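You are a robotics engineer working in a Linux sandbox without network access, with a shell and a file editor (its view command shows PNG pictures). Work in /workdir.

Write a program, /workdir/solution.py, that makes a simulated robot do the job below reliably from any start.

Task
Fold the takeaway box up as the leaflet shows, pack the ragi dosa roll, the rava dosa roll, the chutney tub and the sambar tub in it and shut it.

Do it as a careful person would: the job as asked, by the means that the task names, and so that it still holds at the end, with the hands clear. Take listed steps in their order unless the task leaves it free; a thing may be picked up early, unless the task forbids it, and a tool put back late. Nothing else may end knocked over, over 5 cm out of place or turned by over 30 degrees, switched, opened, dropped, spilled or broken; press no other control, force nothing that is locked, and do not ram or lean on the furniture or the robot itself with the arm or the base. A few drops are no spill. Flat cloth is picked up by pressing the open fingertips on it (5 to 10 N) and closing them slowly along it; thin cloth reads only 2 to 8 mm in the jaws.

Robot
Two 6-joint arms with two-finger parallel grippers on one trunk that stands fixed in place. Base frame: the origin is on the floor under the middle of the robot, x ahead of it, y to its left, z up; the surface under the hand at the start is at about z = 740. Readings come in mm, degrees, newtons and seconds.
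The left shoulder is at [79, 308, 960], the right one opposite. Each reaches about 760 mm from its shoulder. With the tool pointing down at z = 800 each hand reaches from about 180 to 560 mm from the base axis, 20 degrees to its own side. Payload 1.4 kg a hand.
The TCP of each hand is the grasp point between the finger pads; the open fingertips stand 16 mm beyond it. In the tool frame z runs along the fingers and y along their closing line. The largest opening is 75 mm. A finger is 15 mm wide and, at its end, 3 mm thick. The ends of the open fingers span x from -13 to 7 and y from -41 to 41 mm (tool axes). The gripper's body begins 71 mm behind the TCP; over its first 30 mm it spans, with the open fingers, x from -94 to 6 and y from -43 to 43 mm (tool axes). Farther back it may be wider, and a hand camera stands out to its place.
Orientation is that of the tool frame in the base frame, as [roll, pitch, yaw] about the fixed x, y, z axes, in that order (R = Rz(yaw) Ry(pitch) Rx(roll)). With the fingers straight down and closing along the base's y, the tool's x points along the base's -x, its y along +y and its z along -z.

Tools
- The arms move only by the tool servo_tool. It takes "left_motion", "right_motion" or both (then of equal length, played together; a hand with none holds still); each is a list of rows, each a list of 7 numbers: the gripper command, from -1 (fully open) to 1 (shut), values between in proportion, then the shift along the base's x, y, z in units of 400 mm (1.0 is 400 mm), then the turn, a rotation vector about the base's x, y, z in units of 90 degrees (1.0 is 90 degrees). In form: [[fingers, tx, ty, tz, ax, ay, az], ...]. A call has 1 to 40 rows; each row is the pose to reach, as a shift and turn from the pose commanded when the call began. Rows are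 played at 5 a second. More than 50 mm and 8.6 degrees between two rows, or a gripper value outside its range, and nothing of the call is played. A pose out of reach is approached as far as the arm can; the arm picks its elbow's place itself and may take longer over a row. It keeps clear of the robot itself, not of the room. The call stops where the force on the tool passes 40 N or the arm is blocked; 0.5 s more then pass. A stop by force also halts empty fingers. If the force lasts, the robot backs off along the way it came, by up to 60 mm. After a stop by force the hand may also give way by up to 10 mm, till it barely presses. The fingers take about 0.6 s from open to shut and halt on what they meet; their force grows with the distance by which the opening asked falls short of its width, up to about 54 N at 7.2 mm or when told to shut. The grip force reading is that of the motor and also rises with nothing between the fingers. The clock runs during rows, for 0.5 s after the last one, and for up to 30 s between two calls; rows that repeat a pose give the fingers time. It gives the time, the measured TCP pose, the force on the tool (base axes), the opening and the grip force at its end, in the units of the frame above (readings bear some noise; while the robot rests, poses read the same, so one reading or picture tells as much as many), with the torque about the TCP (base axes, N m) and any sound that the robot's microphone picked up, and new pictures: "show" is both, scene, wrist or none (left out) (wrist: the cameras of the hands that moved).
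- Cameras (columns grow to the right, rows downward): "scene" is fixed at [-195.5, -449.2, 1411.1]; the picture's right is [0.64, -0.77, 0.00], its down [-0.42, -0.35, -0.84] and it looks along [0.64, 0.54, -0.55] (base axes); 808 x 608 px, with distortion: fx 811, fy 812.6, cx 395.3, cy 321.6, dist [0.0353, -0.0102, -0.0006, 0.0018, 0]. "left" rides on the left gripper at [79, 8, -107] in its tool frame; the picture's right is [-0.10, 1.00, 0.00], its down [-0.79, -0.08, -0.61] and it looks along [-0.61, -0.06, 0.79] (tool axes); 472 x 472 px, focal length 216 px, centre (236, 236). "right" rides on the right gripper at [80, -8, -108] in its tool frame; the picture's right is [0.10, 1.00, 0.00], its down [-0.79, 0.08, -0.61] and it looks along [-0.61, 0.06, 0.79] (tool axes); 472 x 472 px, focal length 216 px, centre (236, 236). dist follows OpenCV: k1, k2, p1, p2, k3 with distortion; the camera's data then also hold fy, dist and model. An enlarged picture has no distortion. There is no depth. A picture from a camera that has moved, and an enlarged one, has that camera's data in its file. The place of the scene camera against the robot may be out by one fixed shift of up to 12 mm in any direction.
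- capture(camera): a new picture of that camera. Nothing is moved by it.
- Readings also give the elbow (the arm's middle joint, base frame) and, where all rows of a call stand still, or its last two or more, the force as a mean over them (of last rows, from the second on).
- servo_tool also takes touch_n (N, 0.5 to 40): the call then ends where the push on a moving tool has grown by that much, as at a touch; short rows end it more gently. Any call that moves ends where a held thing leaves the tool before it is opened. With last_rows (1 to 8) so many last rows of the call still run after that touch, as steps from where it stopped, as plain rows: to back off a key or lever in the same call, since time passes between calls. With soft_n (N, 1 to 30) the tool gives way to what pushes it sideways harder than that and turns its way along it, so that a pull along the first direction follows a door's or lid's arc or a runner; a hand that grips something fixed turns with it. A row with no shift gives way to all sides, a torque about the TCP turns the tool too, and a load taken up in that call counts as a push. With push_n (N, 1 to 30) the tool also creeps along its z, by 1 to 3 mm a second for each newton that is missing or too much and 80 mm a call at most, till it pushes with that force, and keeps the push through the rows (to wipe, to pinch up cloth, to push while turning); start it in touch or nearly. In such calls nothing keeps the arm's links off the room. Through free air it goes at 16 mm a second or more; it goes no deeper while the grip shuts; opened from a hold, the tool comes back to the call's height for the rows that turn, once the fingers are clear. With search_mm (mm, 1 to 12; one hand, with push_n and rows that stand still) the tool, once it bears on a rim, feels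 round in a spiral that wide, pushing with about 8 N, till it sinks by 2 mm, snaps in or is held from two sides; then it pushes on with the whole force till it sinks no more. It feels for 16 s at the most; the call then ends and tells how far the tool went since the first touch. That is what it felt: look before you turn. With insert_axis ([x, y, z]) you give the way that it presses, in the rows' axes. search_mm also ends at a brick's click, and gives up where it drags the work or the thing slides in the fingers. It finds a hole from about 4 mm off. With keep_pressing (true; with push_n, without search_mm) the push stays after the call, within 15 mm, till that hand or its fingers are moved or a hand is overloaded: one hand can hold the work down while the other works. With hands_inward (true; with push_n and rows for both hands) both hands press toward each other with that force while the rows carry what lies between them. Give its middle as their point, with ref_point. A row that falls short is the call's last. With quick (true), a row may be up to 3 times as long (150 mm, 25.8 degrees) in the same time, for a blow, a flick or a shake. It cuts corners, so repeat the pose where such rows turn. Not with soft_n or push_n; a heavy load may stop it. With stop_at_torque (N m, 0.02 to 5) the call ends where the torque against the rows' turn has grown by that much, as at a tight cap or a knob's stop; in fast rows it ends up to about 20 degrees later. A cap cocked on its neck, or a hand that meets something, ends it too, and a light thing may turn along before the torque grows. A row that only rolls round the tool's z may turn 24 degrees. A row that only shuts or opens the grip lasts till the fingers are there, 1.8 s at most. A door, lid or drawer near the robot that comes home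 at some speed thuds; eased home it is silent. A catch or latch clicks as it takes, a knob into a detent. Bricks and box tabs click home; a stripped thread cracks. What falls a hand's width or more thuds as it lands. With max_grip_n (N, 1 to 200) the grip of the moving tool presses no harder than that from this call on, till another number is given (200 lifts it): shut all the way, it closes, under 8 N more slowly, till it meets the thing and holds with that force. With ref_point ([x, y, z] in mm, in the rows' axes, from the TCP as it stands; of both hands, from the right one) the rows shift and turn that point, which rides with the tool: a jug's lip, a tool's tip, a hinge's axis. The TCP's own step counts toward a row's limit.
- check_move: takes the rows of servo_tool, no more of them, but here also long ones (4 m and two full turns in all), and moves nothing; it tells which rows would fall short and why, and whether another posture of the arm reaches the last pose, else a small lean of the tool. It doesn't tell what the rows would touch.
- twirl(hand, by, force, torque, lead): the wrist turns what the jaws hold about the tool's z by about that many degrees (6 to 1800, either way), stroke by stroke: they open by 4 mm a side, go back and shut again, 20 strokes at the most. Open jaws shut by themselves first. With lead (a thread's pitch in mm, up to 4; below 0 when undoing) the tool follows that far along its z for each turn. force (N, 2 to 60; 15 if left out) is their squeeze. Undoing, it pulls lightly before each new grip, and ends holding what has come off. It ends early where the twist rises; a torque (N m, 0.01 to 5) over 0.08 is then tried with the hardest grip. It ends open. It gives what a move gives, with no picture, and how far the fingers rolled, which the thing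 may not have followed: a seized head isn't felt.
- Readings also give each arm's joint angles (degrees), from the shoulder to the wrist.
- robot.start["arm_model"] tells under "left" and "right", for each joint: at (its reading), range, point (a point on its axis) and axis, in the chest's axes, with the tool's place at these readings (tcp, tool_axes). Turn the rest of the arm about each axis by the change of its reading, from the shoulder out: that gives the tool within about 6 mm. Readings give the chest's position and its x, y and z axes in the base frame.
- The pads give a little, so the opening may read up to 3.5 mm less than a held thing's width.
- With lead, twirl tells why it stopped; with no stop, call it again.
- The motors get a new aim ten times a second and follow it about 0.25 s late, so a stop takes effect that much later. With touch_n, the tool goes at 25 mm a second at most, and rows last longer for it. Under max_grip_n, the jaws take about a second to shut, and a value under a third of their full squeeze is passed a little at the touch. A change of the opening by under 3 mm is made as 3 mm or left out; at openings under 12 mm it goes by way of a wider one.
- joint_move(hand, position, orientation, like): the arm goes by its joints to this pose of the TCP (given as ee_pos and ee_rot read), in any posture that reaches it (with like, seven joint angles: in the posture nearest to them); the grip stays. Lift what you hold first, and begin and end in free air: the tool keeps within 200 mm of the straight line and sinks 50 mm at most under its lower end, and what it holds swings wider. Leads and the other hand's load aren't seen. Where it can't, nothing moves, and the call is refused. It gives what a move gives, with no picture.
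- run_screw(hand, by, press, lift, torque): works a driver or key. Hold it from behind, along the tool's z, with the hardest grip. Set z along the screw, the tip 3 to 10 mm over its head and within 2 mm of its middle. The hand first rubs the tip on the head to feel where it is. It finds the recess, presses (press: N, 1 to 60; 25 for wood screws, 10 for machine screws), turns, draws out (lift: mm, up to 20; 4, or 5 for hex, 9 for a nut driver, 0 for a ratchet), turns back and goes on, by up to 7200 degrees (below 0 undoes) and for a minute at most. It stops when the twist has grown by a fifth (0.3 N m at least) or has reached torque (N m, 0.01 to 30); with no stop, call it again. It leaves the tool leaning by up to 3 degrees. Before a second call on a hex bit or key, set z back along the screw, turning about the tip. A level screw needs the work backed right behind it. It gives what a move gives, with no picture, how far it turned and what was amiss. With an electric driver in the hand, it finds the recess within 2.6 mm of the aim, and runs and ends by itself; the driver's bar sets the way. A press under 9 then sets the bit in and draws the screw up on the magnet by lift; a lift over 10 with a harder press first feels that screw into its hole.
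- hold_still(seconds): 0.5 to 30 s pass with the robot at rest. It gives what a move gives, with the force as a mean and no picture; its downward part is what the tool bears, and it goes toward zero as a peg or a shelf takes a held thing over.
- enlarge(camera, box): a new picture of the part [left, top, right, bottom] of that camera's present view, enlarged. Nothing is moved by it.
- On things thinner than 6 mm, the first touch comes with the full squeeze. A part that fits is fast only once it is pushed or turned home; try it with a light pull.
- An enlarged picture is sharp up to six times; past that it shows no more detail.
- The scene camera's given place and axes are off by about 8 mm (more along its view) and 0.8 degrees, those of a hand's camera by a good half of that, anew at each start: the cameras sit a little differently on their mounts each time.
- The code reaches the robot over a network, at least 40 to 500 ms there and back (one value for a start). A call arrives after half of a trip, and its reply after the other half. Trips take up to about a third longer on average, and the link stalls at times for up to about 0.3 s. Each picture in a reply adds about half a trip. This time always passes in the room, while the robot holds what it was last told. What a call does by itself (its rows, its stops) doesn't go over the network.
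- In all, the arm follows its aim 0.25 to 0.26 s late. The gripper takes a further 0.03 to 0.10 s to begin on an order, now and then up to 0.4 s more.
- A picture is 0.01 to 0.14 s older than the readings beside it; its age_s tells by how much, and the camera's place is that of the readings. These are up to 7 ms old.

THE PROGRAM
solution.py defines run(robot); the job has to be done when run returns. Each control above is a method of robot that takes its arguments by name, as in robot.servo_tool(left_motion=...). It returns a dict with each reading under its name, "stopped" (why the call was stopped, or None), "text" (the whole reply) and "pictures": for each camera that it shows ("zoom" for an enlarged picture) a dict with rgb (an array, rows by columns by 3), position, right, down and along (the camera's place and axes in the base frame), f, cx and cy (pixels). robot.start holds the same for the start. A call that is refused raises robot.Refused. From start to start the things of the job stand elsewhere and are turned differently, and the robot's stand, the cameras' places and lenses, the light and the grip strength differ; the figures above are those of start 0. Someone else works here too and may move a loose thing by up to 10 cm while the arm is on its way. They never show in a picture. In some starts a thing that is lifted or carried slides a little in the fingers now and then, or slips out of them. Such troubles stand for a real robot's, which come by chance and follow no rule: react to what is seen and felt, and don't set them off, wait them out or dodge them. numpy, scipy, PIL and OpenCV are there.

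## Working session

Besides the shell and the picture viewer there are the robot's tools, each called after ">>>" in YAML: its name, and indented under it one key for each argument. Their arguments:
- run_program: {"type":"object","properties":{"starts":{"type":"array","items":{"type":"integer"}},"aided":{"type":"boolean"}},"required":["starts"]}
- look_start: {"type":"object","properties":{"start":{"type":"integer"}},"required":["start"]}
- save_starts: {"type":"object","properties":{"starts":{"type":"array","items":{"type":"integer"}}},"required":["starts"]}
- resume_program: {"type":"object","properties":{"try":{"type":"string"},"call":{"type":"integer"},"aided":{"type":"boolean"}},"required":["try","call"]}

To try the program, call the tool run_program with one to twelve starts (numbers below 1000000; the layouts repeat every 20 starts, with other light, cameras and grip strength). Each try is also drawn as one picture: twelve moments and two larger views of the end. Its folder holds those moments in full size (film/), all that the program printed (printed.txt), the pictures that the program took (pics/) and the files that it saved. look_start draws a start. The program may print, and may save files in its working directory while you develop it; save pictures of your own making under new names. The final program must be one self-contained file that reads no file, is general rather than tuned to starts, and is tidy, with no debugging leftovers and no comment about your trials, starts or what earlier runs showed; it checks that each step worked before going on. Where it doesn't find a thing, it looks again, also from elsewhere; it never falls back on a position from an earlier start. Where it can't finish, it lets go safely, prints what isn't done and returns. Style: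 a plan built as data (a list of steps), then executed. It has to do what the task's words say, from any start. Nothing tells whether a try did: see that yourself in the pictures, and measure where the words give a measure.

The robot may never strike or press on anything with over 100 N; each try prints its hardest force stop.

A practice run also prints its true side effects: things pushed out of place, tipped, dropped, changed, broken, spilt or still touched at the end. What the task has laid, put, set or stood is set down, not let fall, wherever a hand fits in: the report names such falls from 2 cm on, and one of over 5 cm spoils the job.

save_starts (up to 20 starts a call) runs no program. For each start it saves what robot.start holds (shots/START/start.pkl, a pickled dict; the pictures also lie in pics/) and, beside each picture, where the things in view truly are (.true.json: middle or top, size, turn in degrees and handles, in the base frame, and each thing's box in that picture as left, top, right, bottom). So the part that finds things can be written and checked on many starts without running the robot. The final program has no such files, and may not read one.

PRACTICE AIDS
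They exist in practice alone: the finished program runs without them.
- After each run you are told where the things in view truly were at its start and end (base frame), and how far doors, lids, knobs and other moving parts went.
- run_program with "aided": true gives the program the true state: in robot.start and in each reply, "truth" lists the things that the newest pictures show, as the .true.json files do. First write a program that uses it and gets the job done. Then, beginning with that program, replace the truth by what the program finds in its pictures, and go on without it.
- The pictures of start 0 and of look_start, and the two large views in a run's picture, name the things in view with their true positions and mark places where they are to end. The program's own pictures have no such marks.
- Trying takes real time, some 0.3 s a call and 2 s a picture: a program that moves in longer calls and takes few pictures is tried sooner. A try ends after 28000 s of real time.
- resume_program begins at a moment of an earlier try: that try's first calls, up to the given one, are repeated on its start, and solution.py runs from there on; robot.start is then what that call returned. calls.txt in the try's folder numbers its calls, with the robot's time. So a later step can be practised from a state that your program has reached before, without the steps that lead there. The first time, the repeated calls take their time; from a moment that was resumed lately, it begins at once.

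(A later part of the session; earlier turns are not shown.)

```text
169s ls 92 (91) | 280s rs 93 (92) | 341s lfe 92 (91) | 400s rbe 83 (82) | 454s rfe 5 (5) | 513s rfe 86 (90) | 581s lbe 30 (31) | 638s lbe 90 (90) | 761s fw 88 (90) | 826s bw 45 (45) | 913s llw 48 (46) | 972s rlw 47 (49) | 1052s llw 76 (76) | 1152s rlw 72 (71) | 1257s lf 61 (63) | ragi dosa roll: stopped in row 4 (right hand): the held thing left the tool; the commanded pose is now the measured one
1344s rdr -1000 | 1390s rdr -4 | 1436s rdr -2 | 1481s ct -1 | 1569s st -1 | 1644s l 95 (66) | 1710s l 90 (90) | The box is folded, packed and shut.

start 173: the program ran to its end; ended at 2204 s after 954 calls; force stops 0; side effects: none; picture: runs/108_start173/film.png
truly, at the start (base frame, mm): takeaway box middle [446.0, 59.0, 741.0], turned 149.0 degrees; ragi dosa roll middle [571.0, -518.0, 756.0], turned -151.0 degrees; takeaway box inside top [445.0, 57.0, 743.0], turned 149.0 degrees; rava dosa roll middle [518.0, -545.0, 756.0], turned -154.0 degrees; chutney tub middle [397.0, 349.0, 754.0], turned 160.0 degrees; sambar tub middle [618.0, 323.0, 754.0], turned -48.0 degrees; takeaway box right side middle [345.0, 119.0, 741.0], turned to 0.0 degrees (shut 90.0, open 0.0); takeaway box right back ear middle [282.0, 14.0, 741.0], turned to 0.0 degrees (shut 90.0, open 0.0); takeaway box right front ear middle [407.0, 224.0, 741.0], turned to -0.0 degrees (shut 90.0, open 0.0); takeaway box back wall middle [383.0, -47.0, 741.0], turned to -0.0 degrees (shut 90.0, open 0.0); takeaway box front wall middle [509.0, 165.0, 741.0], turned to -0.0 degrees (shut 90.0, open 0.0); takeaway box right lid wing middle [229.0, -97.0, 741.0], turned to 0.0 degrees (shut 90.0, open 0.0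); takeaway box wall top middle [524.0, 190.0, 741.0], turned to -0.0 degrees (shut 90.0, open 0.0); takeaway box inner wall middle [539.0, 216.0, 741.0], turned to -0.0 degrees (shut 90.0, open 0.0); takeaway box lid middle [323.0, -149.0, 741.0], turned to 0.0 degrees (shut 90.0, open 0.0); takeaway box left side middle [548.0, -2.0, 741.0], turned to 0.0 degrees (shut 90.0, open 0.0)
truly, at the end (base frame, mm): takeaway box middle [353.0, -4.0, 741.0], turned -88.0 degrees; steel dosa platter middle [545.0, -531.0, 744.0], turned -153.0 degrees; takeaway box right side middle [356.0, -95.0, 768.0], turned to 89.4 degrees (shut 90.0, open 0.0); takeaway box right lid wing middle [359.0, -91.0, 772.0], turned to 88.0 degrees (shut 90.0, open 0.0); takeaway box left side middle [349.0, 88.0, 768.0], turned to 90.6 degrees (shut 90.0, open 0.0); takeaway box left lid wing middle [352.0, 84.0, 772.0], turned to 88.2 degrees (shut 90.0, open 0.0); takeaway box wall top middle [259.0, -7.0, 795.0], turned to 87.1 degrees (shut 90.0, open 0.0); takeaway box lid flap middle [267.0, -7.0, 770.0], turned to 87.4 degrees (shut 90.0, open 0.0); takeaway box inner wall middle [263.0, -7.0, 769.0], turned to 92.1 degrees (shut 90.0, open 0.0); takeaway box front wall middle [256.0, -7.0, 768.0], turned to 89.5 degrees (shut 90.0, open 0.0); takeaway box lid middle [359.0, -3.0, 793.0], turned to 92.5 degrees (shut 90.0, open 0.0)
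truly, parts that move: takeaway box right side turns from 90 (shut) to 0 (open) degrees: 0 at the start, 0 to 161.8 on the way, 89.4 at the end; takeaway box right back ear turns from 90 (shut) to 0 (open) degrees: 0 at the start, -78.9 to 163 on the way, 90.6 at the end; takeaway box right front ear turns from 90 (shut) to 0 (open) degrees: -0 at the start, -78.9 to 162.6 on the way, 89.6 at the end; takeaway box back wall turns from 90 (shut) to 0 (open) degrees: -0 at the start, -2.9 to 90.5 on the way, 88.3 at the end; takeaway box front wall turns from 90 (shut) to 0 (open) degrees: -0 at the start, -0 to 90.5 on the way, 89.5 at the end; takeaway box right lid wing turns from 90 (shut) to 0 (open) degrees: 0 at the start, 0 to 135.6 on the way, 88 at the end; takeaway box wall top turns from 90 (shut) to 0 (open) degrees: -0 at the start, -0 to 97.3 on the way, 87.1 at the end; takeaway box inner wall turns from 90 (shut) to 0 (open) degrees: -0 at the start, -0 to 111.7 on the way, 92.1 at the end
right side: the finger slipped off the wall's edge
146s rs 6 (8) | right side: the finger slipped off the wall's edge
239s rs 41 (41) | right side: the finger rode over the wall's edge
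325s rs 47 (47) | 419s rs 92 (91) | 532s ls 91 (90) | 612s lfe 85 (88) | 665s rbe 32 (30) | 726s lbe 88 (87) | 782s rbe 91 (90) | 836s rfe 17 (18) | 892s rfe 88 (90) | 1040s fw 87 (90) | 1124s bw 45 (46) | 1205s llw 41 (41) | 1267s rlw 49 (50) | 1342s rlw 77 (76) | 1430s llw 77 (76) | 1528s lf 56 (56) | 1628s lf 66 (62) | 1692s rdr -11 | 1738s rdr -7 | 1828s rdr -4 | 1946s ct -2 | 2062s st -4 | 2140s l 95 (66) | 2204s l 90 (92) | The box is folded, packed and shut.
```

```bash
cd /workdir; cat s/f_ops.py | sed -n 1,330p
```

```text
# ----------------------------------------------------------- moving the box

def glide(box, goal, lags=(1, 1, 1)):
    """Poses (x, y, yaw) from where the box stands to a goal; what has a greater lag changes later on the way."""
    change = np.array([*(goal[:2] - box.origin[:2]), wrap(goal[2] - box.yaw)])
    count = int(max(norm(change[:2]) / 18, abs(change[2]) / 5) * max(lags) ** 0.5) + 2
    return box.place + np.linspace(0, 1, count)[:, None] ** lags * change


def way_round(cell, box, goal, least, straight):
    """The lags of a glide that leaves the box so much room, or None."""
    for lags in [(1, 1, 1)] + [(4, 1, 4), (1, 1, 4), (4, 1, 1), (4, 4, 1), (1, 4, 1), (1, 4, 4)] * (not straight):
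        if cell.free(box, glide(box, goal, lags)).min() >= least:
            return lags
    return None


class Carry:
    """Slide the box over the table by one of its standing walls."""

    def __init__(self, cell, box, goal, lags):
        self.cell, self.goal, self.lags = cell, goal, lags
        walls = [(f"{side} side", v) for side in SIDES.values() for v in (0, -35, 35) if box.angles[f"{side} side"] > 65]
        if box.angles["inner wall"] > 80:
            walls += [("front wall", u) for u in (0, -35, 35)]
        motion = [box.change_to(box.moved(*pose))[::-1] for pose in glide(box, goal, lags)]
        self.grip = WallGrip(cell, box, HANDS, walls, motion)
        self.margin = self.grip.margin

    def run(self):
        cell, grip = self.cell, self.grip
        grip.take()
        changes = [cell.box.change_to(cell.box.moved(*pose)) for pose in glide(cell.box, self.goal, self.lags)]
        cell.arms.go(grip.hand, *((spin @ grip.tip + shift + UP, spin @ grip.R) for shift, spin in changes), rest=1)
        cell.box = cell.box.moved(*self.goal)
        grip.let_go()


class Drag:
    """Slide the flat blank over the table under the fingertips; it cannot be turned this way."""
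    WEIGHT = 12.0

    def __init__(self, cell, box, goal):
        self.cell, self.goal, self.shift = cell, goal, np.array([*(goal[:2] - box.origin[:2]), 0])
        self.tip = box.at(0, 60, CARD)
        R, lean = fan((0, 15, 28))
        options = []
        for hand in HANDS:
            margin = np.minimum.reduce([body(hand, self.tip + offset + UP * z, R, 0)[1]
                                        for offset in (0, self.shift) for z in (-10, 90)])
            score = np.minimum(margin, 40) - 0.5 * lean
            options.append((score.max(), margin[np.argmax(score)], hand, R[np.argmax(score)]))
        _, self.margin, self.hand, self.R = max(options, key=lambda option: option[0])

    def run(self):
        cell, arms, hand = self.cell, self.cell.arms, self.hand
        cell.travel(hand, self.tip + UP * 90, self.R, 0)
        cell.confirm(hand)
        arms.go(hand, (self.tip + UP * 8,), step=20)
        arms.go(hand, pushing(hand, self.tip - UP * 2, self.R, -5 * UP), step=5, rest=1)
        start = arms.pose(hand)[0]
        force = self.WEIGHT * (0.45 * unit(self.shift) - UP)
        shares = np.linspace(0, 1, int(norm(self.shift) / 14) + 2)
        arms.go(hand, pushing(hand, start, self.R, -self.WEIGHT * UP),
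                *(pushing(hand, start + self.shift * k, self.R, force) for k in shares), step=15, rest=1)
        end = arms.pose(hand)[0]
        cell.box = cell.box.moved(*(cell.box.origin + end - start)[:2], cell.box.yaw)
        arms.go(hand, (end, self.R), (end + UP * 10,), (end + UP * 90,), step=16)


def arrange(cell, plan, wanted):
    """Plan a piece of work, after bringing the box as near to a wanted (x, y, yaw) as suits it."""
    for attempt in range(4):
        box, poses, cost = cell.box, cell.box.place[None], [0]
        flat = max(box.angles["left side"], box.angles["right side"]) < 65
        least = min(15, cell.free(box, poses)[0] - 2)
        if wanted is not None:
            x, y, yaw = (wanted[0], -wanted[1], 180 - wanted[2]) if cell.mirrored else wanted
            yaws = [box.yaw] if flat else yaw + np.arange(-50, 51, 10)
            others = np.array(list(itertools.product(x + np.arange(-80, 121, 20), y + np.arange(-240, 241, 20), yaws)))
            poses = np.vstack([poses, others[cell.free(box, others) > max(least, 8)]])
            cost = np.hypot(norm((poses[:, :2] - [x, y]) * [1.5, 1]), 3 * wrap(poses[:, 2] - yaw))
            cost[0] -= 60 + 100 * attempt
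        best = (0, None, None, None)
        for rank, index in enumerate(np.argsort(cost)[:500]):
            if rank > 160 and best[0] > 5:
                break
            work, part = plan(box.moved(*poses[index]))
            margin, shift = work.margin + (4 if index == 0 else 0), None
            if index and margin > best[0]:
                lags = way_round(cell, box, poses[index], min(least, 6), flat)
                if lags is None:
                    continue
                shift = Drag(cell, box, poses[index]) if flat else Carry(cell, box, poses[index], lags)
                margin = min(margin, shift.margin + 6)
            if margin > best[0]:
                best = (margin, work, part, shift)
            if margin >= GOOD:
                break
        margin, work, part, shift = best
        note("arrange", part, box.place, float(margin), shift and shift.goal, quiet=True)
        if work is None and any(BARRED.values()):
            BARRED.update({hand: [] for hand in HANDS})
            continue
        if work is None:
            break
        if shift:
            shift.run()
            cell.park()
        if not (shift and flat):
            return work, part
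        cell.survey()
    raise Trouble("there is no place for the box where the hands can do this")


# ----------------------------------------------------------------- folding

class SideFold:
    """Pry a side wall off the table by its edge and press it right over, so that it springs back upright."""
    KEY_ROWS = [(-62, 90, 8, OPEN, 0, 0), (-62, 0, 8, OPEN, 0, 0), (-52, 0, 8, OPEN, 13, 0), (-30, 35, 8, OPEN, 9, 0),
                (0, 45, 8, 40, 6, 0), (46, 15, 8, 25, 4, -20)]

    def __init__(self, cell, box, name):
        self.cell, self.name, self.margin = cell, name, -100.0
        s = self.s = signs(name)[0]
        self.ears = [f"{SIDES[s]} {end} ear" for end in ENDS.values()]
        self.loose = [{name: range(0, 111, 4)}] + [{ear: range(-80, 31, 5)} for ear in self.ears]
        tree, options = cell.tree(), []
        for hand, v, camera in itertools.product(HANDS, (0, -25, 25, -50, 50), (1, -1)):
            lane = Lane(cell, hand, box.at(s * SIDE_U, v), -s * box.U, camera)
            work, margin = lane.judge(self.KEY_ROWS, tree)
            on_table = lane.point(-75, 0)[0] - cell.table_edge
            options.append((min(margin, on_table + 10), v, lane, work))
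        for margin, v, lane, work in sorted(options, key=lambda option: -min(option[0], 40))[:6]:
            if margin <= max(self.margin, 0):
                continue
            holder = OTHER[lane.hand]
            toward = np.sign((SHOULDER[holder] - box.origin) @ box.V)
            spots = [(s * u, v + toward * dv) for u, dv in ((0, 30), (0, 42), (-12, 42), (0, 54)) if abs(v + toward * dv) < 85]
            hold = Hold(cell, box, holder, spots, work, 20, push=lane.inward * 8)
            if min(margin, hold.margin) > self.margin:
                self.margin, self.lane, self.hold, self.v = min(margin, hold.margin), lane, hold, v
            if self.margin > 28:
                break

    def press_edge(self, angle, push):
        """Bring the pad against the wall's edge; tells where that edge is."""
        lane = self.lane
        height, down = max(WALL * sin(angle) - 9, 0), -3 * (angle < 10)
        lane.stroke([(-WALL * cos(angle) - 12, height + z, 8, OPEN, 0, down) for z in (3, 0)], step=14, rest=1)
        lane.put(-WALL * cos(angle), height, 8, OPEN, (3, down))
        for share in (0.55, 1):
            x = lane.where()[0]
            deeper = 1.2 * (angle < 10 and x > -WALL - 7)  # the pad is to bite at the very bottom of the edge
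            lane.put(x, height - deeper, 8, OPEN, (push * share, down), step=14)
            if lane.where()[0] > 16 - WALL * cos(angle):
                self.back_off()
                raise Trouble("the finger rode over the wall's edge")
        return lane.where()[0]

    def back_off(self):
        x, z = self.lane.where()
        self.lane.stroke([(x, z + 3, 8, OPEN, 0, 0), (-67, max(z + 3, 20), 8, OPEN, 0, 0)], step=20)

    def pry(self):
        """A brisk lift by friction, after which the edge stays clear of the table."""
        push = (13, 16, 11)[self.cell.retries % 3]
        x = self.press_edge(0, push)
        rows = [(x + WALL * (1 - cos(a)), WALL * sin(a), 8, OPEN, push, lift) for a, lift in ((5, 3), (13, 3), (22, 2), (30, 1))]
        self.lane.stroke(rows + rows[-1:] + [(x, 27, 8, OPEN, 0, 0), (-66, 22, 8, OPEN, 0, 0)], step=22)

    def lift(self, start):
        """Carry the edge up by friction till the wall is steep enough to be pushed."""
        lane = self.lane
        x = self.press_edge(start, 12)
        for before, angle in itertools.pairwise([start] + [a for a in (25, 42) if a > start]):
            lane.put(lane.where()[0] + WALL * (cos(before) - cos(angle)), WALL * sin(angle) - 8, 8, OPEN, (12, 0))
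            if lane.where()[0] > x + WALL * (cos(start) - cos(angle)) + 28:
                self.back_off()
                raise Trouble("the finger slipped off the wall's edge")

    def run(self):
        cell, lane = self.cell, self.lane
        self.hold.down()
        cell.travel(lane.hand, *lane.pose(-62, 90, 8, OPEN), OPEN)
        cell.confirm(lane.hand)
        lane.crease, lane.inward, lane.hold = cell.box.at(self.s * SIDE_U, self.v), -self.s * cell.box.U, self.hold
        lane.feel_table(-64, 8, OPEN)
        angle = cell.box.angles[self.name]
        if angle < 7:
            self.pry()
            angle = 9
        if angle < 42:
            self.lift(angle)
        for a in (55, 75, 95, 112, 126):
            lane.track(-44 * cos(a) - 1.5, 44 * sin(a), 8, OPEN if a < 80 else 40, (0, -4), (9, 2))
        for x, z in ((36, 33), (43, 26), (46, 19), (46, 14), (46, 14)):
            lane.track(x, z, 8, 25, (2, -20), (4, 0))
        for a in (150, 125, 105, 88):
            lane.put(-45 * cos(a) - 3, 45 * sin(a) + 2, 8, 25)
        lane.put(-12, 46, 8, 45)
        lane.put(-12, 90, 8, 45, step=25)
        cell.box = cell.box.folded({self.name: 90, **dict.fromkeys(self.ears, -40)})
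        self.hold.off()


class GripFold:
    """Grip a panel, turn it far over its crease, bring it back to square and let go."""

    def __init__(self, cell, box, name, goal, grips, schedules, spots, weight):
        """grips: (point, tool axes) on the flat panel; schedules: first and last angles of the other creases."""
        self.cell, self.name, self.margin = cell, name, -100.0
        self.loose = [{other: box.angles[other] + np.arange(-24, 25, 4) for other in schedules[0]}]
        start, clutter, options = box.angles[name], cell.tree(), []
        for schedule, ahead in itertools.product(schedules, (0, 14)):
            angles = np.r_[np.arange(start + ahead, goal - 4, 8), goal]
            states = [{other: first + (last - first) * k for other, (first, last) in schedule.items()} | {name: angle}
                      for angle, k in zip(angles, np.linspace(0, 1, len(angles)))]
            frames = self.frames(box, states)
            for hand, grip in itertools.product(HANDS, grips):
                tips, R = self.poses(frames, grip)
                balls, margin = body(hand, tips, R, CARD)
                before, ready = body(hand, tips[0] - np.outer((0, 50), R[0, :, 2]), R[[0, 0]], 48)
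                margin = np.minimum.accumulate(np.minimum(margin + 8, 2 * clearance(balls, clutter)))
                count = np.sum(margin > GOOD) - 1
                if ready.min() > 4 and count > 2 and angles[count - 1] > min(start + 60, goal - 13):
                    least = min(margin[count], ready.min() + 10)
                    score = angles[count - 1] + min(least, 30) - 0.3 * ahead
                    options.append((score, least, hand, grip, states[:count], np.concatenate([balls[:count + 1:2], before])))
        for _, margin, hand, grip, states, work in sorted(options, key=lambda option: -option[0])[:5]:
            hold = Hold(cell, box, OTHER[hand], spots, work, weight, [box.folded(states[1]), box.folded(states[-1])])
            if min(margin, hold.margin) > self.margin:
                self.margin, self.hand, self.grip, self.states, self.hold = min(margin, hold.margin), hand, grip, states, hold
            if self.margin >= GOOD:
                break

    def frames(self, box, states):
        """The panel as it stands now, turned as in the first state; then the panel in each state."""
        frames = [box.folded(state).frame(self.name) for state in states]
        return [(*box.frame(self.name), frames[0][1])] + [(shift, axes, axes) for shift, axes in frames]

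    @staticmethod
    def poses(frames, grip):
        shifts, axes, facing = map(np.array, zip(*frames))
        return shifts + axes[..., :2] @ grip[0], facing @ grip[1]

    def way(self, states):
        return list(zip(*self.poses(self.frames(self.cell.box, states), self.grip)))

    def run(self):
        cell, arms, hand, name = self.cell, self.cell.arms, self.hand, self.name
        settled = max(0.62 * (self.states[-1][name] - 12), self.states[0][name])
        self.loose.append({name: np.arange(-60 if name.endswith("ear") else -24, min(settled + 23, 121), 4)})
        self.hold.down()
        tip, R = self.way(self.states)[0]
        cell.travel(hand, tip - 50 * R[:, 2], R, 48)
        cell.confirm(hand, *self.states[0])
        over, first, *way = self.way(self.states)
        arms.go(hand, over, (None, None, 16), first, step=18, rest=1)
        arms.go(hand, (None, None, 0), rest=3)
        if not 0.8 < arms.width(hand) < 7:
            raise Trouble(f"the {name} is not in the jaws")
        note(name, hand, self.states[0], self.states[-1], self.margin, true_angles(), quiet=True)
        arms.go(hand, *way, step=15, rest=8)
        note("  top", arms.width(hand), true_angles(), quiet=True)
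        back = [state for state in self.states[::-1] if state[name] > settled + 3]
        back.append({**(back or self.states)[-1], name: settled})
        way = self.way(back)[1:]
        arms.go(hand, *way, step=15)
        arms.go(hand, (None, None, 30), rest=3)
        tip, R = way[-1]
        arms.go(hand, (tip - 55 * R[:, 2],), step=20)
        cell.box = cell.box.folded({name: settled})
        self.hold.off()


def ear_fold(cell, box, name):
    s, t = signs(name)
    down = np.array([-s, 0.0, 0])
    grips = [(np.array([s * (SIDE_U + 32), t * (EAR_V + 40 + 4 * camera)]), aim(down, np.array([0, t * camera, 0.0])))
             for camera in (1, -1)]
    spots = [(s * u, t * v) for u, v in ((0, -20), (-25, -20), (0, -50), (-30, -50), (-40, 30))]
    return GripFold(cell, box, name, 163, grips, [{f"{SIDES[s]} side": (90, 90)}], spots, 12)


def wing_fold(cell, box, name):
    s = signs(name)[0]
    out, down = np.array([s, 0.0, 0]), np.array([0, -1.0, 0])
    grips = [(np.array([s * (WING_U + 33), 296.0]), aim(mix(down, -out, slant), camera * out))
             for camera, slant in ((1, 20), (1, 30), (-1, 5))]
    a, b = box.angles["back wall"], box.angles["lid"]
    schedules = [{"back wall": (a + first, a + last), "lid": (b + first / 2, b + last / 2)}
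                 for first, last in ((0, 0), (0, 20), (14, 20), (14, 36))]
    spots = [(-s * u, v) for u, v in ((40, -30), (55, -50), (20, -55), (55, 0))]
    return GripFold(cell, box, name, 150, grips, schedules, spots, 16)


def flap_fold(cell, box, name):
    down, across = np.array([0, -1.0, 0]), np.array([1.0, 0, 0])
    grips = [(np.array([camera * u, FLAP_V + 22]), aim(mix(down, across, -0.6 * camera * u), camera * across))
             for camera in (1, -1) for u in (0, 25, 40)]  # off the middle, the fingers' broad side faces away from the wing
    a, b = box.angles["back wall"], box.angles["lid"]
    schedules = [{"back wall": (a + first, a + 7 - last), "lid": (b + first / 2, b - 7 - last / 2)}
                 for first in (0, 20) for last in (4, 10)]
    spots = [(u, v) for u in (-55, 55) for v in (-50, 0, 50)]
    return GripFold(cell, box, name, 124, grips, schedules, spots, 18)


class FrontFold:
    """Raise the front wall, roll the inner wall over the ears and press its tabs home."""
    KEY_ROWS = [(-135, 60, 50, 0, 0, 0), (-135, 8, 50, 0, 0, 0), (-60, 24, 50, 0, 6, 0), (-3, 48, 35, 0, 6, 0),
                (-30, 45, 35, 52, 4, -6), (0, 22, 0, 30, 8, -8), (0, 11, 0, 30, 8, -15), (3, 54, 0, 0, 0, -22)]
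    RAISING = [(-84, 23, 50), (-72, 21, 50), (-60, 16, 50), (-50, 15, 50), (-42, 17, 50), (-36, 28, 47), (-28, 36, 43),
               (-19, 41, 38), (-11, 45, 35), (-7, 48, 35)]
    ROLLING = [(-8, 64, 35, 0), (0, 82, 35, 20), (10, 83, 35, 52), (20, 78, 35, 52), (28, 68, 33, 52), (32, 57, 30, 52),
               (32, 46, 26, 50), (28, 36, 21, 43)]
    STRADDLING = [(-4, 44, 35, 62), (-4, 36, 30, 54), (-4, 28, 26, 48), (-4, 22, 21, 43)]
    loose = [FRONT_CREASES]

    def __init__(self, cell, box, name):
        self.cell, self.margin = cell, -100.0
        tree = cell.tree()
        tipped = turn(box.U, -2.5)
        raised = [(np.eye(3), 0 * UP), (tipped, box.origin - tipped @ box.origin + UP * 38)]
        for hand, u, camera in itertools.product(HANDS, (0, -20, 20), (1, -1)):
            lane = Lane(cell, hand, box.at(u, -END_V), box.V, camera)
            work, margin = lane.judge(self.KEY_ROWS, tree)
            margin = min(margin, 30 - abs(u) / 4)
            if margin <= max(self.margin, 0):
```

```bash
cd /workdir; cat s/f_ops.py | sed -n 330,849p
```

```text
            if margin <= max(self.margin, 0):
                continue
            hold = Hold(cell, box, OTHER[hand], [(u, v) for v in (20, 35, 50, 65)], work, 18, push=box.V * 6)
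            walls = [(f"{side} side", v) for side in SIDES.values() for v in (-30, 10)]
            grip = WallGrip(cell, box, [OTHER[hand]], walls, raised, work[:3])
            if min(margin, hold.margin, grip.margin) > self.margin:
                self.margin, self.lane, self.u = min(margin, hold.margin, grip.margin), lane, u
                self.hold, self.grip = hold, grip

    def get_under(self):
        """Slip the finger under the front, and tell how far; if that lies flat, the other hand lifts the box for it."""
        cell, lane, grip = self.cell, self.lane, self.grip
        front = np.vstack([cell.box.on(name, PANEL_POINTS[name]) for name in FRONT_CREASES]) - lane.crease
        end = front[np.argmin(front @ lane.inward)]
        entry, flat = min(end @ lane.inward, -104) + 14 + 4 * cell.retries, end[2] < 18
        lane.feel_table(-135, 50, 0)
        level = (0, lane.drag)  # on a level path nothing holds the hand up
        lane.put(-135, 9, 50, 0, level)
        if flat:
            grip.take()
            tipped = turn(cell.box.U, -2.5) @ grip.R
            cell.arms.go(grip.hand, (grip.tip + UP * 38, tipped), step=10, rest=1)
            lane.stroke([(entry, z, 50, 0, *level) for z in (10, 7)], step=15)
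            cell.arms.go(grip.hand, (grip.tip + UP * 9, tipped), step=8)
            grip.let_go()
        before = cell.box
        self.hold.down(sure=SURE / 2 if flat else SURE)  # the box may be propped up on the finger
        shift, spin = before.change_to(cell.box)
        lane.crease, lane.inward = spin @ lane.crease + shift, spin @ lane.inward
        if not flat:
            lane.put(entry, 9, 50, 0, level, step=15)
        return entry

    def raise_wall(self, entry, width):
        lane = self.lane
        lane.hold = self.hold
        if width:
            lane.stroke([(entry - 10, 42, 50, opening, 0, 0) for opening in (0, width)], step=15, rest=2)
        for x, z, lean in [(entry + 5, 17, 50)] + [row for row in self.RAISING if row[0] > entry + 9]:
            lane.track(x, z, lean, width, (2, -2), (9, 6))
            if lane.felt()[0] > (12.5 if x < -55 else 19):  # farther in, the tip has to slip past a crease
                lane.put(*lane.where(), lean, width)
                raise Trouble("the finger jams against the front")
        lane.hold = None

    def run(self):
        cell, lane = self.cell, self.lane
        cell.travel(lane.hand, *lane.pose(-135, 60, 50, 0), 0)
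        cell.confirm(lane.hand)
        lane.crease, lane.inward = cell.box.at(self.u, -END_V), cell.box.V
        if cell.box.angles["wall top"] + cell.box.angles["inner wall"] < 60:
            self.raise_wall(self.get_under(), 0)
            for row in self.ROLLING:
                lane.track(*row, (0, -9), (4, 1), finger=1)
        else:  # a front that has been rolled before falls back unless the outer finger stays on it
            self.raise_wall(self.get_under(), OPEN)
            for row in self.STRADDLING:
                lane.track(*row, (3, -9), (7, 1))
        for z, lean, width in ((22, 14, 36), (22, 4, 31), (17, 0, 30), (13, 0, 30), (13, 0, 30)):
            lane.track(-3, z, lean, width, (5, -22), (7, -4), rest=1)
        for width in (22, 14, 0, 0):
            with contextlib.suppress(Trouble):  # the jolt as the tabs scrape past the floor may stop a move
                lane.put(-2, max(lane.where()[1], 13), 0, width, (4, -3), rest=2)
        if cell.arms.width(lane.hand) > 12:
            raise Trouble("the inner wall does not go down")
        x, z = lane.where() + [cell.arms.width(lane.hand) / 2, 0]
        for sunk, squeeze in enumerate((28, 20, 14, 10)):
            if cell.arms.clicks < 2:
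                lane.put(x, z - sunk, 0, 0, (0, -19), rest=2, max_grip_n=squeeze)
        lane.put(x, z, 0, 0)
        lane.put(x - 11, 13, 0, 22, rest=2, max_grip_n=200)
        lane.put(x - 11, 75, 0, 22, step=20)
        lane.put(x, 75, 0, 0, rest=2)
        lane.put(x, 55, 0, 0)
        for push in (5, 12, 18):
            lane.put(x, max(lane.where()[1], 48), 0, 0, (0, -push), rest=2)
        lane.put(x, 62, 0, 0)
        lane.put(x, 100, 0, 0, step=25)
        note("clicks", cell.arms.clicks, quiet=True)
        if cell.arms.clicks >= 2:
            self.loose = ()
        cell.box = cell.box.folded(dict.fromkeys([*FRONT_CREASES, "left front ear", "right front ear"], 90))
        self.hold.off()


class BackFold:
    """Tilt the tray, set a finger under the lid near its hinge and lower the tray; then push the lid on over."""
    TILT, REACH = 40, 112
    APPROACH = [(-335, 90, 50), (-265, 100, 60), (-190, 115, 68)]
    RAISING = [(40, 36, 72), (32, 42, 70), (22, 48, 68), (11, 54, 66), (0, 60, 62), (0, 72, 58), (0, 84, 55), (0, 95, 52)]
    CLOSING = [(25, 120, 50), (37, 120, 45), (48, 116, 40), (58, 110, 35), (68, 104, 30), (78, 98, 30)]
    loose = [BACK_CREASES]

    def __init__(self, cell, box, name):
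        self.cell, self.margin = cell, -100.0
        tree = cell.tree()
        rows = [*self.APPROACH, *(self.raising(*state) for state in self.RAISING), *map(self.closing, self.CLOSING)]
        motion = [self.tilted(box, angle) for angle in (0, self.TILT / 2, self.TILT)]
        for hand, u, camera in itertools.product(HANDS, (0, -25, 25), (1, -1)):
            lane = Lane(cell, hand, box.at(u, END_V), -box.V, camera)
            work, margin = lane.judge([(*row, 0, 3, 0) for row in rows], tree)
            margin = min(margin, 30 - abs(u) / 4)
            if margin <= max(self.margin, 0):
                continue
            grip = WallGrip(cell, box, [OTHER[hand]], [("front wall", u)], motion, work[:len(rows) - 3])
            if min(margin, grip.margin) > self.margin:
                self.margin, self.lane, self.grip, self.u = min(margin, grip.margin), lane, grip, u

    @staticmethod
    def tilted(box, angle):
        spin, pivot = turn(box.U, angle), box.at(0, -END_V)
        return spin, pivot - spin @ pivot

    def raising(self, tilt, rise, lean):
        return (2 * END_V * (1 - cos(tilt)) - self.REACH * cos(rise) - 4, 2 * END_V * sin(tilt) + self.REACH * sin(rise), lean)

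    @staticmethod
    def closing(state):
        angle, along, lean = state
        return along * sin(angle) - 2, 56 + along * cos(angle), lean

    def run(self):
        cell, arms, lane, grip = self.cell, self.cell.arms, self.lane, self.grip
        grip.take()
        box = cell.box
        lane.crease, lane.inward = box.at(self.u, END_V), -box.V
        cell.travel(lane.hand, *lane.pose(*self.APPROACH[0], 0), 0)

        def holder(tilt, push=0 * UP, at=None):
            spin, shift = self.tilted(box, tilt)
            return pushing(grip.hand, spin @ grip.tip + shift, spin @ grip.R, push, at)

        def push(x, z, lean, tilt, rise, newtons):
            force = newtons * mix(UP, lane.inward, rise)
            arms.move({lane.hand: [pushing(lane.hand, *lane.pose(x, z, lean, 0), force)],
                       grip.hand: [holder(tilt, -force, lane.point(x, z))]}, step=20)
            trace(lane, -1)

        arms.go(grip.hand, *(holder(tilt) for tilt in np.linspace(0, self.TILT, 9)), step=20)
        lane.stroke([(*row, 0, 0, 0) for row in self.APPROACH[1:]], step=30)
        for i, (tilt, rise, lean) in enumerate(self.RAISING):
            push(*self.raising(tilt, rise, lean), tilt, rise, min(2 * i, 4))
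        for state in self.CLOSING[:2]:
            push(*self.closing(state), 0, 90 + state[0], 3)
        arms.go(grip.hand, (grip.tip, grip.R))
        arms.go(grip.hand, (None, None, 28), rest=2)
        away = grip.tip + UP * 46
        arms.go(grip.hand, (away - box.V * 3,), (away - box.V * 70,), step=15)
        for state in self.CLOSING[2:]:
            lane.put(*self.closing(state), 0, (1, -3), step=15)
        lane.stroke([(*self.closing(state), 0, 0, -3) for state in self.CLOSING[-2:1:-1]], step=25)
        arms.go(grip.hand, (away - box.V * 26, None, OPEN), (grip.tip - box.V * 26,), step=15)
        arms.go(grip.hand, (grip.tip - box.V * 6, None, 0), step=8, rest=3)
        lane.stroke([(x, z, 50, 0, 0, 0) for x, z in ((60, 150), (20, 170), (-30, 175), (-90, 175), (-130, 190))], step=30)
        grip.let_go()
        cell.box = box.folded({"back wall": 43, "lid": 35})


# ----------------------------------------------------------------- packing

PLACES = {"ragi dosa roll": (55, 4), "rava dosa roll": (10, 4), "chutney tub": (-46, 40), "sambar tub": (-46, -33)}


def misplacement(cell, name):
    """How far a thing is from its place in the box, where it leaves room for the rest, the wings and the flap."""
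    if name not in cell.packed:
        return 1000.0
    du, dv, yaw = np.subtract(cell.packed[name], (*PLACES[name], 0))
    return max(abs(du) + 70 * abs(sin(yaw)) * ("roll" in name), 0.7 * abs(dv))


def pack(cell, box, name):
    """A tub that no one grip takes from where it stands into the box is brought nearer first."""
    work = Pack(cell, box, name)
    if work.margin < 5 and "tub" in name and name in cell.things:
        stops = cell.things[name].foot + 130 * heading(np.arange(0, 360, 20))
        crowded = (cell.tree(box).query(stops)[0] < 80) | (stops[:, 0] < cell.table_edge + 60)
        distance = np.minimum(*(norm(stops - shoulder) for shoulder in SHOULDER.values())) + 1000 * crowded
        if distance.min() < 1000:
            fetch = Pack(cell, box, name, stops[np.argmin(distance)])
            fetch.margin = min(fetch.margin, 5)
            return max(work, fetch, key=lambda option: option.margin)
    return work


class Pack:
    """Take a roll or a tub and set it down at its place in the box, or at a stop on the way; a roll is to lie along v."""
    loose = ()

    def __init__(self, cell, box, name, stop=None):
        self.cell, self.name, self.stop, self.margin, best = cell, name, stop, -100.0, -1e9
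        contents = cell.contents(box)
        thing = self.thing = contents.pop(name, None) or cell.things[name]
        self.roll = "roll" in name
        # The jaws never shut on a roll so far as to dent it.
        self.opening, self.closed, self.squeeze = (44 if name in cell.packed else 50, 27.2, 4.5) if self.roll else (72, 0, 9)
        across = thing.yaw + (np.array([0, 180]) if self.roll else np.arange(0, 360, 20))
        placed = box.yaw + (np.array([0, 180]) if self.roll else np.arange(0, 360, 30))
        leans, cants = (0, 12, -12, 24, -24, 31, -31, 36, -36, 41, -41, 46, -46), (0, 12, -12) if self.roll else (0,)
        across, placed, lean, cant = np.array(list(itertools.product(across, placed, leans, cants))).T

        def axes(closing):
            along = heading(closing + 90)
            return aim(mix(mix(-UP, heading(closing), cant), along, lean), along)

        R0, R1 = axes(across), axes(placed)
        height = np.maximum(overhang(R0) + 3 + 25 * np.abs(sin(cant)), 7)
        offset = times(height, UP) + times(8 * np.tan(np.radians(np.abs(lean))), R0[..., 2] * [1, 1, 0])
        pick = thing.foot + offset
        put = self.goal(box) + np.einsum("nij,nkj,nk->ni", R1, R0, offset)
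        tree = cKDTree(np.vstack([cell.clutter(name, "platter"), box.points(without=("base",))]
                                 + [other.points for other in contents.values()]))
        line_of_sight = np.linspace(self.stand_off(pick, R0) + R0 @ CAMERA, pick, 12)[:8]
        in_view = 3 * tree.query(line_of_sight, distance_upper_bound=30)[0].min(axis=0) - 20
        for hand in HANDS:
            margin = np.minimum(1.5 * inverse(hand, pick, R0)[1] - 12, in_view)
            for tips, R, width in ((pick, R0, self.opening), (self.stand_off(pick, R0), R0, self.opening),
                                   (pick + UP * 40, R0, self.opening),
                                   *((put + UP * lift, R1, thing.size[0] + 6) for lift in (0, 35, 70))):
                balls, room = body(hand, tips, R, width)
                floor = (balls[:, :, 2] - RADII)[:, BEHIND > 25].min(axis=1) - cell.level
                margin = np.minimum.reduce([margin, room + 12, 4 * room, 3 * clearance(balls, tree) + 12, 3 * floor])
            score = np.minimum(margin, 24) - 0.15 * np.abs(lean) - 0.4 * np.abs(cant)
            i = np.argmax(score)
            if score[i] > best:
                best, self.margin, self.hand = score[i], margin[i], hand
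                self.pick, self.put_axes = (pick[i], R0[i]), R1[i]

    def goal(self, box):
        return box.at(*PLACES[self.name], CARD + 1) if self.stop is None else self.stop + UP

    @staticmethod
    def stand_off(tip, R):
        return tip + 30 * (UP - R[..., 2])

    def sight(self, tolerance):
        """Correct the thing's place and the grip by the hand's camera; along a low line of sight that tells little."""
        cell, before, (tip, R), view = self.cell, self.thing, self.pick, self.cell.look(self.hand)
        cell.forget(self.name, before.foot)
        if not cell.spot(self.name, [view], 0.4):
            raise Trouble(f"the {self.name} is not where it was")
        seen = cell.loads()[self.name]
        cell.forget(self.name, seen.foot)
        ray, shift = unit(seen.foot + UP * seen.size[2] - view.eye), seen.foot - before.foot
        ahead = unit(ray * [1, 1, 0])
        shift -= ahead * np.clip(shift @ ahead, -40, 40) * ramp(-ray[2], sin(58), sin(27))
        askew = self.roll * wrap(2 * (seen.yaw - before.yaw)) / 2
        if norm(shift) > tolerance or abs(askew) > 12:
            raise Trouble(f"the {self.name} is not where it was")
        foot, spin = before.foot + shift, turn(UP, askew)
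        tip, R = foot + spin @ (tip - before.foot), spin @ R
        nearer = unit(R[:, 0] * [1, 1, 0]) * np.sign(R[:2, 0] @ (SHOULDER[self.hand] - tip)[:2])
        tips = [tip + nearer * k for k in range(0, 25 if self.roll else 10, 3) if inverse(self.hand, tip + nearer * k, R)[1] > 5]
        if not tips:
            raise Trouble(f"the {self.name} is out of reach")
        self.thing, self.pick = Thing(self.name, *foot[:2], seen.yaw, foot[2]), (tips[0], R)
        return self.pick

    def take(self):
        arms, hand = self.cell.arms, self.hand
        self.cell.travel(hand, self.stand_off(*self.pick), self.pick[1], self.opening)
        for height in (32, 0):
            tip, R = self.sight(10 + height / 2)
            arms.go(hand, (tip + height * (UP - R[:, 2] / 4), R), step=12, rest=1)
        arms.go(hand, (None, None, self.thing.size[0] + 2), rest=2)
        arms.go(hand, (None, None, self.closed), rest=7, max_grip_n=self.squeeze)
        while self.roll and arms.grip(hand) < 1.7 and self.closed > 22:  # on its side, a roll is narrower
            self.closed -= 3.1
            arms.go(hand, (None, None, self.closed), rest=5)
        note("  held %.1f %.1f" % (arms.width(hand), arms.grip(hand)), quiet=True)
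        self.load = (self.thing.points[::3] - tip) @ R
< truncated lines 272-277 >
...] + 3) < 10

    def set_down(self, tip, R):
        arms, hand = self.cell.arms, self.hand
        with contextlib.suppress(Trouble):
            arms.go(hand, (tip + UP * 12, R), step=15, carrying=True)
            arms.go(hand, (tip,), step=5, rest=1, carrying=True)
        note("  at %.1f %.1f" % (arms.width(hand), arms.grip(hand)), arms.force(hand, tip), quiet=True)
        arms.go(hand, (None, None, max(arms.width(hand), self.thing.size[0] - 5) + 9), rest=4, max_grip_n=200)
        arms.go(hand, (tip + UP * 70,), step=15)

    def carry(self, tip, R):
        cell = self.cell
        cell.arms.travel(self.hand, tip + UP * 70, R, self.closed, cell.tree(cell.box), cell.level, self.load)
        if not self.holding():
            raise Trouble(f"the {self.name} slipped out of the jaws")

    def run(self):
        cell, arms, hand, box, R = self.cell, self.cell.arms, self.hand, self.cell.box, self.put_axes
        note("pack", self.name, hand, self.margin, self.pick[1][:, 2], self.pick[0] - self.thing.foot, quiet=True)
        self.take()
        tip = self.goal(box) + R @ self.pick[1].T @ (self.pick[0] - self.thing.foot)
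        try:
            arms.go(hand, (self.pick[0] + UP * 40,), step=12, carrying=True)
            self.carry(tip, R)
            if self.stop is None:
                cell.confirm(hand, held=tip + UP * 70 + self.load @ R.T)
        except Trouble:
            if self.holding():
                cell.unfit.append((hand, inverse(hand, tip + UP * 70, R)[0]))
                self.carry(*self.pick)
                self.set_down(*self.pick)
            else:
                cell.forget(self.name, arms.pose(hand)[0])
            raise
        cell.forget(self.name, box.origin if self.stop is None else self.stop)
        shift, spin = box.change_to(cell.box)
        self.set_down(spin @ tip + shift, spin @ R)


# ---------------------------------------------------------------- shutting

def lid_turn(box):
    return box.angles["back wall"] + box.angles["lid"]


class Clamp:
    """An open hand astride an edge of the lid: one finger on the lid, the other's pad against what hangs from it."""
    AXES = fan((20, 30, 40, 50, 60, 70), range(0, 360, 15), range(0, 360, 10))[0] * [[1], [-1], [-1]]

    def __init__(self, hand, point, away, way, depths, shares):
        """way: (box, tree, gap, above) all along the work; shares: how much the hand may turn along with the lid."""
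        self.hand, self.point, self.away = hand, np.array([*point, 0.0]), np.array([*away, 0.0])
        bearing = [state for state, _, gap, _ in way if gap < 0]
        self.middle, self.margin, best = (lid_turn(bearing[0]) + lid_turn(bearing[-1])) / 2, -100.0, (-1e9, None)
        for self.width, self.share in itertools.product((52, 63, 74), shares):
            self.R = self.AXES
            for state in bearing[0], bearing[-1]:
                R, span = self.axes(state)
                depth = (span + self.pad_end(R, -self.away) - self.pad_end(R, UP))[:, 2] - CARD / 2
                self.R = self.R[(depths[0] < depth) & (span[:, 2] < depths[1]) & (span @ self.away > 0.7 * self.width)
                                & (R[..., 2] @ self.away < -0.25) & (R[:, 2, 2] > 0.25)]
            margin, swept = np.full(len(self.R), 40.0), []
            for state, tree, gap, above in way if len(self.R) else ():
                balls, room = body(hand, *self.pose(state, gap, above), self.width)
                margin = np.minimum.reduce([margin, room + 4, 3 * clearance(balls, tree, True) + 18])
                swept.append(balls)
            aside = swept and swept[-2][:, -10:-3, 1].mean(axis=1) * np.sign(SHOULDER[hand][1])
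            for i in np.argsort(-np.minimum(margin, 24) - 0.03 * np.array(aside))[:1]:
                score = min(margin[i], 24) + 0.03 * aside[i]
                if score > best[0]:
                    best = score, (self.R[i], self.width, self.share, margin[i], np.array(swept)[:, i])
        if best[1]:
            self.R, self.width, self.share, self.margin, self.balls = best[1]

    @staticmethod
    def pad_end(R, way):
        """From the middle of a pad's edge to the end of it that lies foremost in a direction."""
        return times(10 * np.tanh(8 * R[..., 0] @ way) - 3, R[..., 0])

    def axes(self, state):
        """The tool's axes, and the line from the finger on the lid to the other, in the lid's frame."""
        R = turn([1, 0, 0], (self.share - 1) * (lid_turn(state) - self.middle)) @ self.R
        return R, times(self.width * np.sign(R[..., 1] @ self.away), R[..., 1])

    def pose(self, state, gap, above=0):
        """The pose with one finger so high over the lid and the other so far outside the crease."""
        (R, span), (shift, axes) = self.axes(state), state.frame("lid")
        tip = self.point + gap * self.away - self.pad_end(R, -self.away) - span / 2
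        tip[..., 2] = span[..., 2] / 2 - self.pad_end(R, UP)[..., 2] - CARD / 2 - above
        return shift + tip @ axes.T, axes @ R

    def row(self, state, gap, above=0, push=0):
        return (*pushing(self.hand, *self.pose(state, gap, above), state.frame("lid")[1] @ self.away * -push), self.width)

    def swung(self, swing, state, gap, above=0):
        """A row turned by a rotation vector about the finger on the lid."""
        (tip, R), axes = self.pose(state, gap, above), state.frame("lid")[1]
        spin, half = Rotation.from_rotvec(swing, degrees=True).as_matrix(), axes @ self.axes(state)[1] / 2
        return tip - half + spin @ half + self.pad_end(R, axes[:, 2]) - self.pad_end(spin @ R, axes[:, 2]), spin @ R, self.width

    def short(self, arms, state, gap):
        """How far the hand stays outside a pose, and how far back along its fingers."""
        tip, R = self.pose(state, gap)
        miss = arms.pose(self.hand)[0] - tip
        return miss @ state.frame("lid")[1] @ self.away, -miss @ R[:, 2]


class Lower:
    """Lower the lid with both hands holding the wings in, till the wings are between the sides."""
    SINKING = [(76, 43), (83, 46), (88, 51), (90, 58), (90, 66)]
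    UPRIGHT = 102.0  # the lid's turn at which the wings are still clear of the sides
    SLIDE = 14.0  # how far the lid draws the box along
    SWINGS = np.array(list(itertools.product(range(-40, 41, 10), repeat=3)))
    loose = LID_CREASES

    def __init__(self, cell, box, name):
        self.cell, self.clamps = cell, []
        rising, sinking = self.states(box)
        way = [(rising[-1], 34, 24), (rising[-1], 24, 0), (sinking[0], -7, 0), (sinking[2], -7, 0), (sinking[-1], -7, 0),
               (sinking[-1], 30, 30)]
        way = [(state, cell.tree(state), gap, above) for state, gap, above in way]
        for hand in HANDS:
            side = int(np.sign(box.U[1] * SHOULDER[hand][1])) or 1
            self.clamps.append(Clamp(hand, (side * WING_U, LID_V + 124), (side, 0), way, (23, 40), (0, 0.35)))
            self.margin = min(clamp.margin for clamp in self.clamps)
            if self.margin <= 0:
                return
        _, margin, self.swing, self.first = max((self.lifting(clamp, rising) for clamp in self.clamps), key=lambda way: way[0])
        self.margin = min(self.margin, margin, max(Shut(cell, sinking[-1], name).margin, 0) + 6,
                          *(arm_gap(self.clamps[0].balls[i], self.clamps[1].balls[i]) + 14 for i in (-4, -3, -2)))

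    def lifting(self, clamp, rising):
        """How a hand had best be turned at first to reach behind the lid, which leans away: score, margin, turn, clamp."""
        margin = np.full(len(self.SWINGS), 40.0)
        for share, state, gap, above in [(1, rising[0], 34, 24), *zip((1, 0.75, 0.5), rising, [24] * 3, [8] * 3)]:
            balls, room = body(clamp.hand, *clamp.swung(share * self.SWINGS, state, gap, above))
            margin = np.minimum.reduce([margin, room + 4, 3 * clearance(balls, self.cell.tree(state)) + 18])
        score = np.minimum(margin, 20) - 0.15 * norm(self.SWINGS)
        return score.max(), margin[np.argmax(score)], self.SWINGS[np.argmax(score)], clamp

    def states(self, box):
        """The box on the lid's way up to where the wings are squeezed in, and on its way down from there."""
        first = np.array([box.angles["back wall"], box.angles["lid"]])
        last = first + max(self.UPRIGHT - lid_turn(box), 0) * np.array([0.72, 0.28])
        rising = [box.folded({"back wall": a, "lid": b}) for a, b in np.linspace(first, last, 5)]
        inside = rising[-1].folded({f"{side} lid wing": 100 for side in SIDES.values()})
        return rising, [inside] + [inside.moved(*(box.origin - k * self.SLIDE * box.V)[:2], box.yaw).folded({"back wall": a, "lid": b})
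                                   for k, (a, b) in zip(np.linspace(0, 1, len(self.SINKING)), self.SINKING)]

    def run(self):
        cell, arms, first = self.cell, self.cell.arms, self.first
        second = next(clamp for clamp in self.clamps if clamp is not first)
        note("lower", self.margin, first.hand, self.swing, *[(c.hand, c.width, c.share, c.R.round(2).T.tolist()) for c in self.clamps], quiet=True)
        cell.travel(first.hand, *first.swung(self.swing, cell.box, 34, 24))
        cell.confirm(first.hand, "back wall", "lid")
        rising = self.states(cell.box)[0]
        arms.go(first.hand, first.swung(self.swing, cell.box, 34, 20), first.swung(self.swing, cell.box, 24, 10),
                *(first.swung(self.swing * (1 - i / 4), state, 24) for i, state in enumerate(rising)), step=15)
        cell.box = rising[-1]
        cell.travel(second.hand, *second.row(cell.box, 34, 24))
        cell.confirm(second.hand, "back wall", "lid")
        sinking = self.states(cell.box)[1]
        arms.go(second.hand, second.row(cell.box, 24, 8), step=15)
        arms.move({c.hand: [c.row(sinking[0], 20)] for c in self.clamps}, step=7)
        arms.move({c.hand: [c.row(sinking[0], -7, 0, 7)] for c in self.clamps}, rest=1)  # briskly, or the pads creep off
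        for state in sinking:
            arms.move({c.hand: [c.row(state, -7, 0, 7)] for c in self.clamps}, step=10, rest=1)
            note("down", true_angles(), TRUTH.get("takeaway box", {}).get("centre"), state.place, *[np.array(c.short(arms, state, -7)) for c in self.clamps], quiet=True)
            if sum(c.short(arms, state, -7)[1] for c in self.clamps) > 11.5:
                break
        arms.move({c.hand: [c.row(state, 8), c.row(state, 22, 12), c.row(state, 30, 30)] for c in self.clamps}, step=10)
        cell.box = state.folded({"back wall": 87, "lid": 60, "left lid wing": 89, "right lid wing": 89})


class Shut:
    """One hand stands behind the box while the other tucks the flap in and presses the lid home."""
    loose = LID_CREASES

    def __init__(self, cell, box, name):
        self.cell, self.margin = cell, -100.0
        way = [(self.sprung(box), 30, 30), (self.state(box, 69, box.angles["lid flap"]), 28, 0), (self.state(box, 69), -12, 0),
               (self.state(box, 81), -12, 0), (self.state(box, 81), 5, 70)]
        way = [(state, cell.tree(state), gap, above) for state, gap, above in way]
        for u, hand in itertools.product((0, -30, 30), HANDS):
            clamp = Clamp(hand, (u, FLAP_V), (0, 1), way, (20, 28), (1,))
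            if clamp.margin > max(self.margin, 0):
                hold = Hold(cell, box, OTHER[hand], [(u, END_V + CARD)], clamp.balls, 12, facing=-box.V)
                if min(clamp.margin, hold.margin) > self.margin:
                    self.margin, self.clamp, self.hold = min(clamp.margin, hold.margin), clamp, hold
            if self.margin >= GOOD:
                break

    @staticmethod
    def state(box, lid, flap=110):
        return box.folded({"back wall": 90, "lid": lid, "lid flap": flap})

    @staticmethod
    def sprung(box):
        """The lid is held down by friction alone, and may spring up this far at a touch."""
        return box.folded({"lid": min(box.angles["lid"], 44)})

    def tuck(self):
        """Bend the flap in and lower it behind the front wall; where it lands on the wall, bend it farther."""
        arms, clamp, box = self.cell.arms, self.clamp, self.cell.box
        start, high = self.state(box, max(lid_turn(box) - 89, 69)), self.state(box, 69)
        arms.go(clamp.hand, clamp.row(box, 28, 12), clamp.row(start, 28), step=10, rest=1)
        for gap, push in ((-11, 7), (-15, 10), (-19, 13)):
            arms.go(clamp.hand, clamp.row(start, gap / 2, 0, push / 2), clamp.row(high, gap, 0, push), step=6, rest=2)
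            for start in [self.state(box, lid) for lid in (73, 77, 79, 81)]:
                note("in", true_angles(), TRUTH.get("takeaway box", {}).get("centre"), np.array(clamp.short(arms, start, gap)), quiet=True)
                arms.go(clamp.hand, clamp.row(start, gap, 0, push), step=6, rest=1)
                if clamp.short(arms, start, gap)[1] > 5:
                    break
            else:
                note("in", true_angles(), TRUTH.get("takeaway box", {}).get("centre"), np.array(clamp.short(arms, start, gap)), quiet=True)
                return arms.go(clamp.hand, clamp.row(start, 0), clamp.row(start, 10, 6), clamp.row(start, 12, 30),
                               clamp.row(high, 22, 36), step=8)
        raise Trouble("the flap does not go in")

    def run(self):
        cell, arms, clamp, hand = self.cell, self.cell.arms, self.clamp, self.clamp.hand
        note("shut", self.margin, hand, clamp.point, clamp.width, clamp.R.round(2).T.tolist(), self.hold.R[:, 2].round(2).tolist(), quiet=True)
        self.hold.down()
        sprung = self.sprung(cell.box)
        arms.travel(hand, *clamp.row(sprung, 30, 30), cKDTree(np.vstack([cell.tree(cell.box).data, sprung.points()])), cell.level)
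        cell.confirm(hand, "lid", "back wall", "lid flap")
        if lid_turn(cell.box) < 126:
            raise Trouble("the lid has sprung open")
        arms.go(hand, *(clamp.row(cell.box.folded({"lid": lid}), 30, 30)
                        for lid in np.linspace(sprung.angles["lid"], cell.box.angles["lid"], 4)), step=15)
        cell.confirm(hand, "lid", "back wall", "lid flap", sure=0)
        if lid_turn(cell.box) < 171 or cell.box.angles["lid flap"] < 67:
            self.tuck()
        R = clamp.pose(self.state(cell.box, 81), 0)[1]
        cell.box = self.state(cell.box, 90, 90)
        spot = cell.box.on("lid", (clamp.point[0], FLAP_V - 35)) + UP * (CARD / 2 + overhang(R))
        arms.go(hand, (spot + UP * 80, R), (None, None, 0), rest=3)  # the jaws shut well clear of the lid's edge
        note("off", true_angles(), TRUTH.get("takeaway box", {}).get("centre"), quiet=True)
        arms.go(hand, (spot + UP * 8,), pushing(hand, spot, R, -5 * UP), step=7, rest=2)
        note("home", true_angles(), TRUTH.get("takeaway box", {}).get("centre"), arms.pose(hand)[0] - spot, quiet=True)
        arms.go(hand, (spot + UP * 5, R), (spot + UP * 60,), step=12)
        self.hold.off()
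        note("free", true_angles(), TRUTH.get("takeaway box", {}).get("centre"), quiet=True)
```

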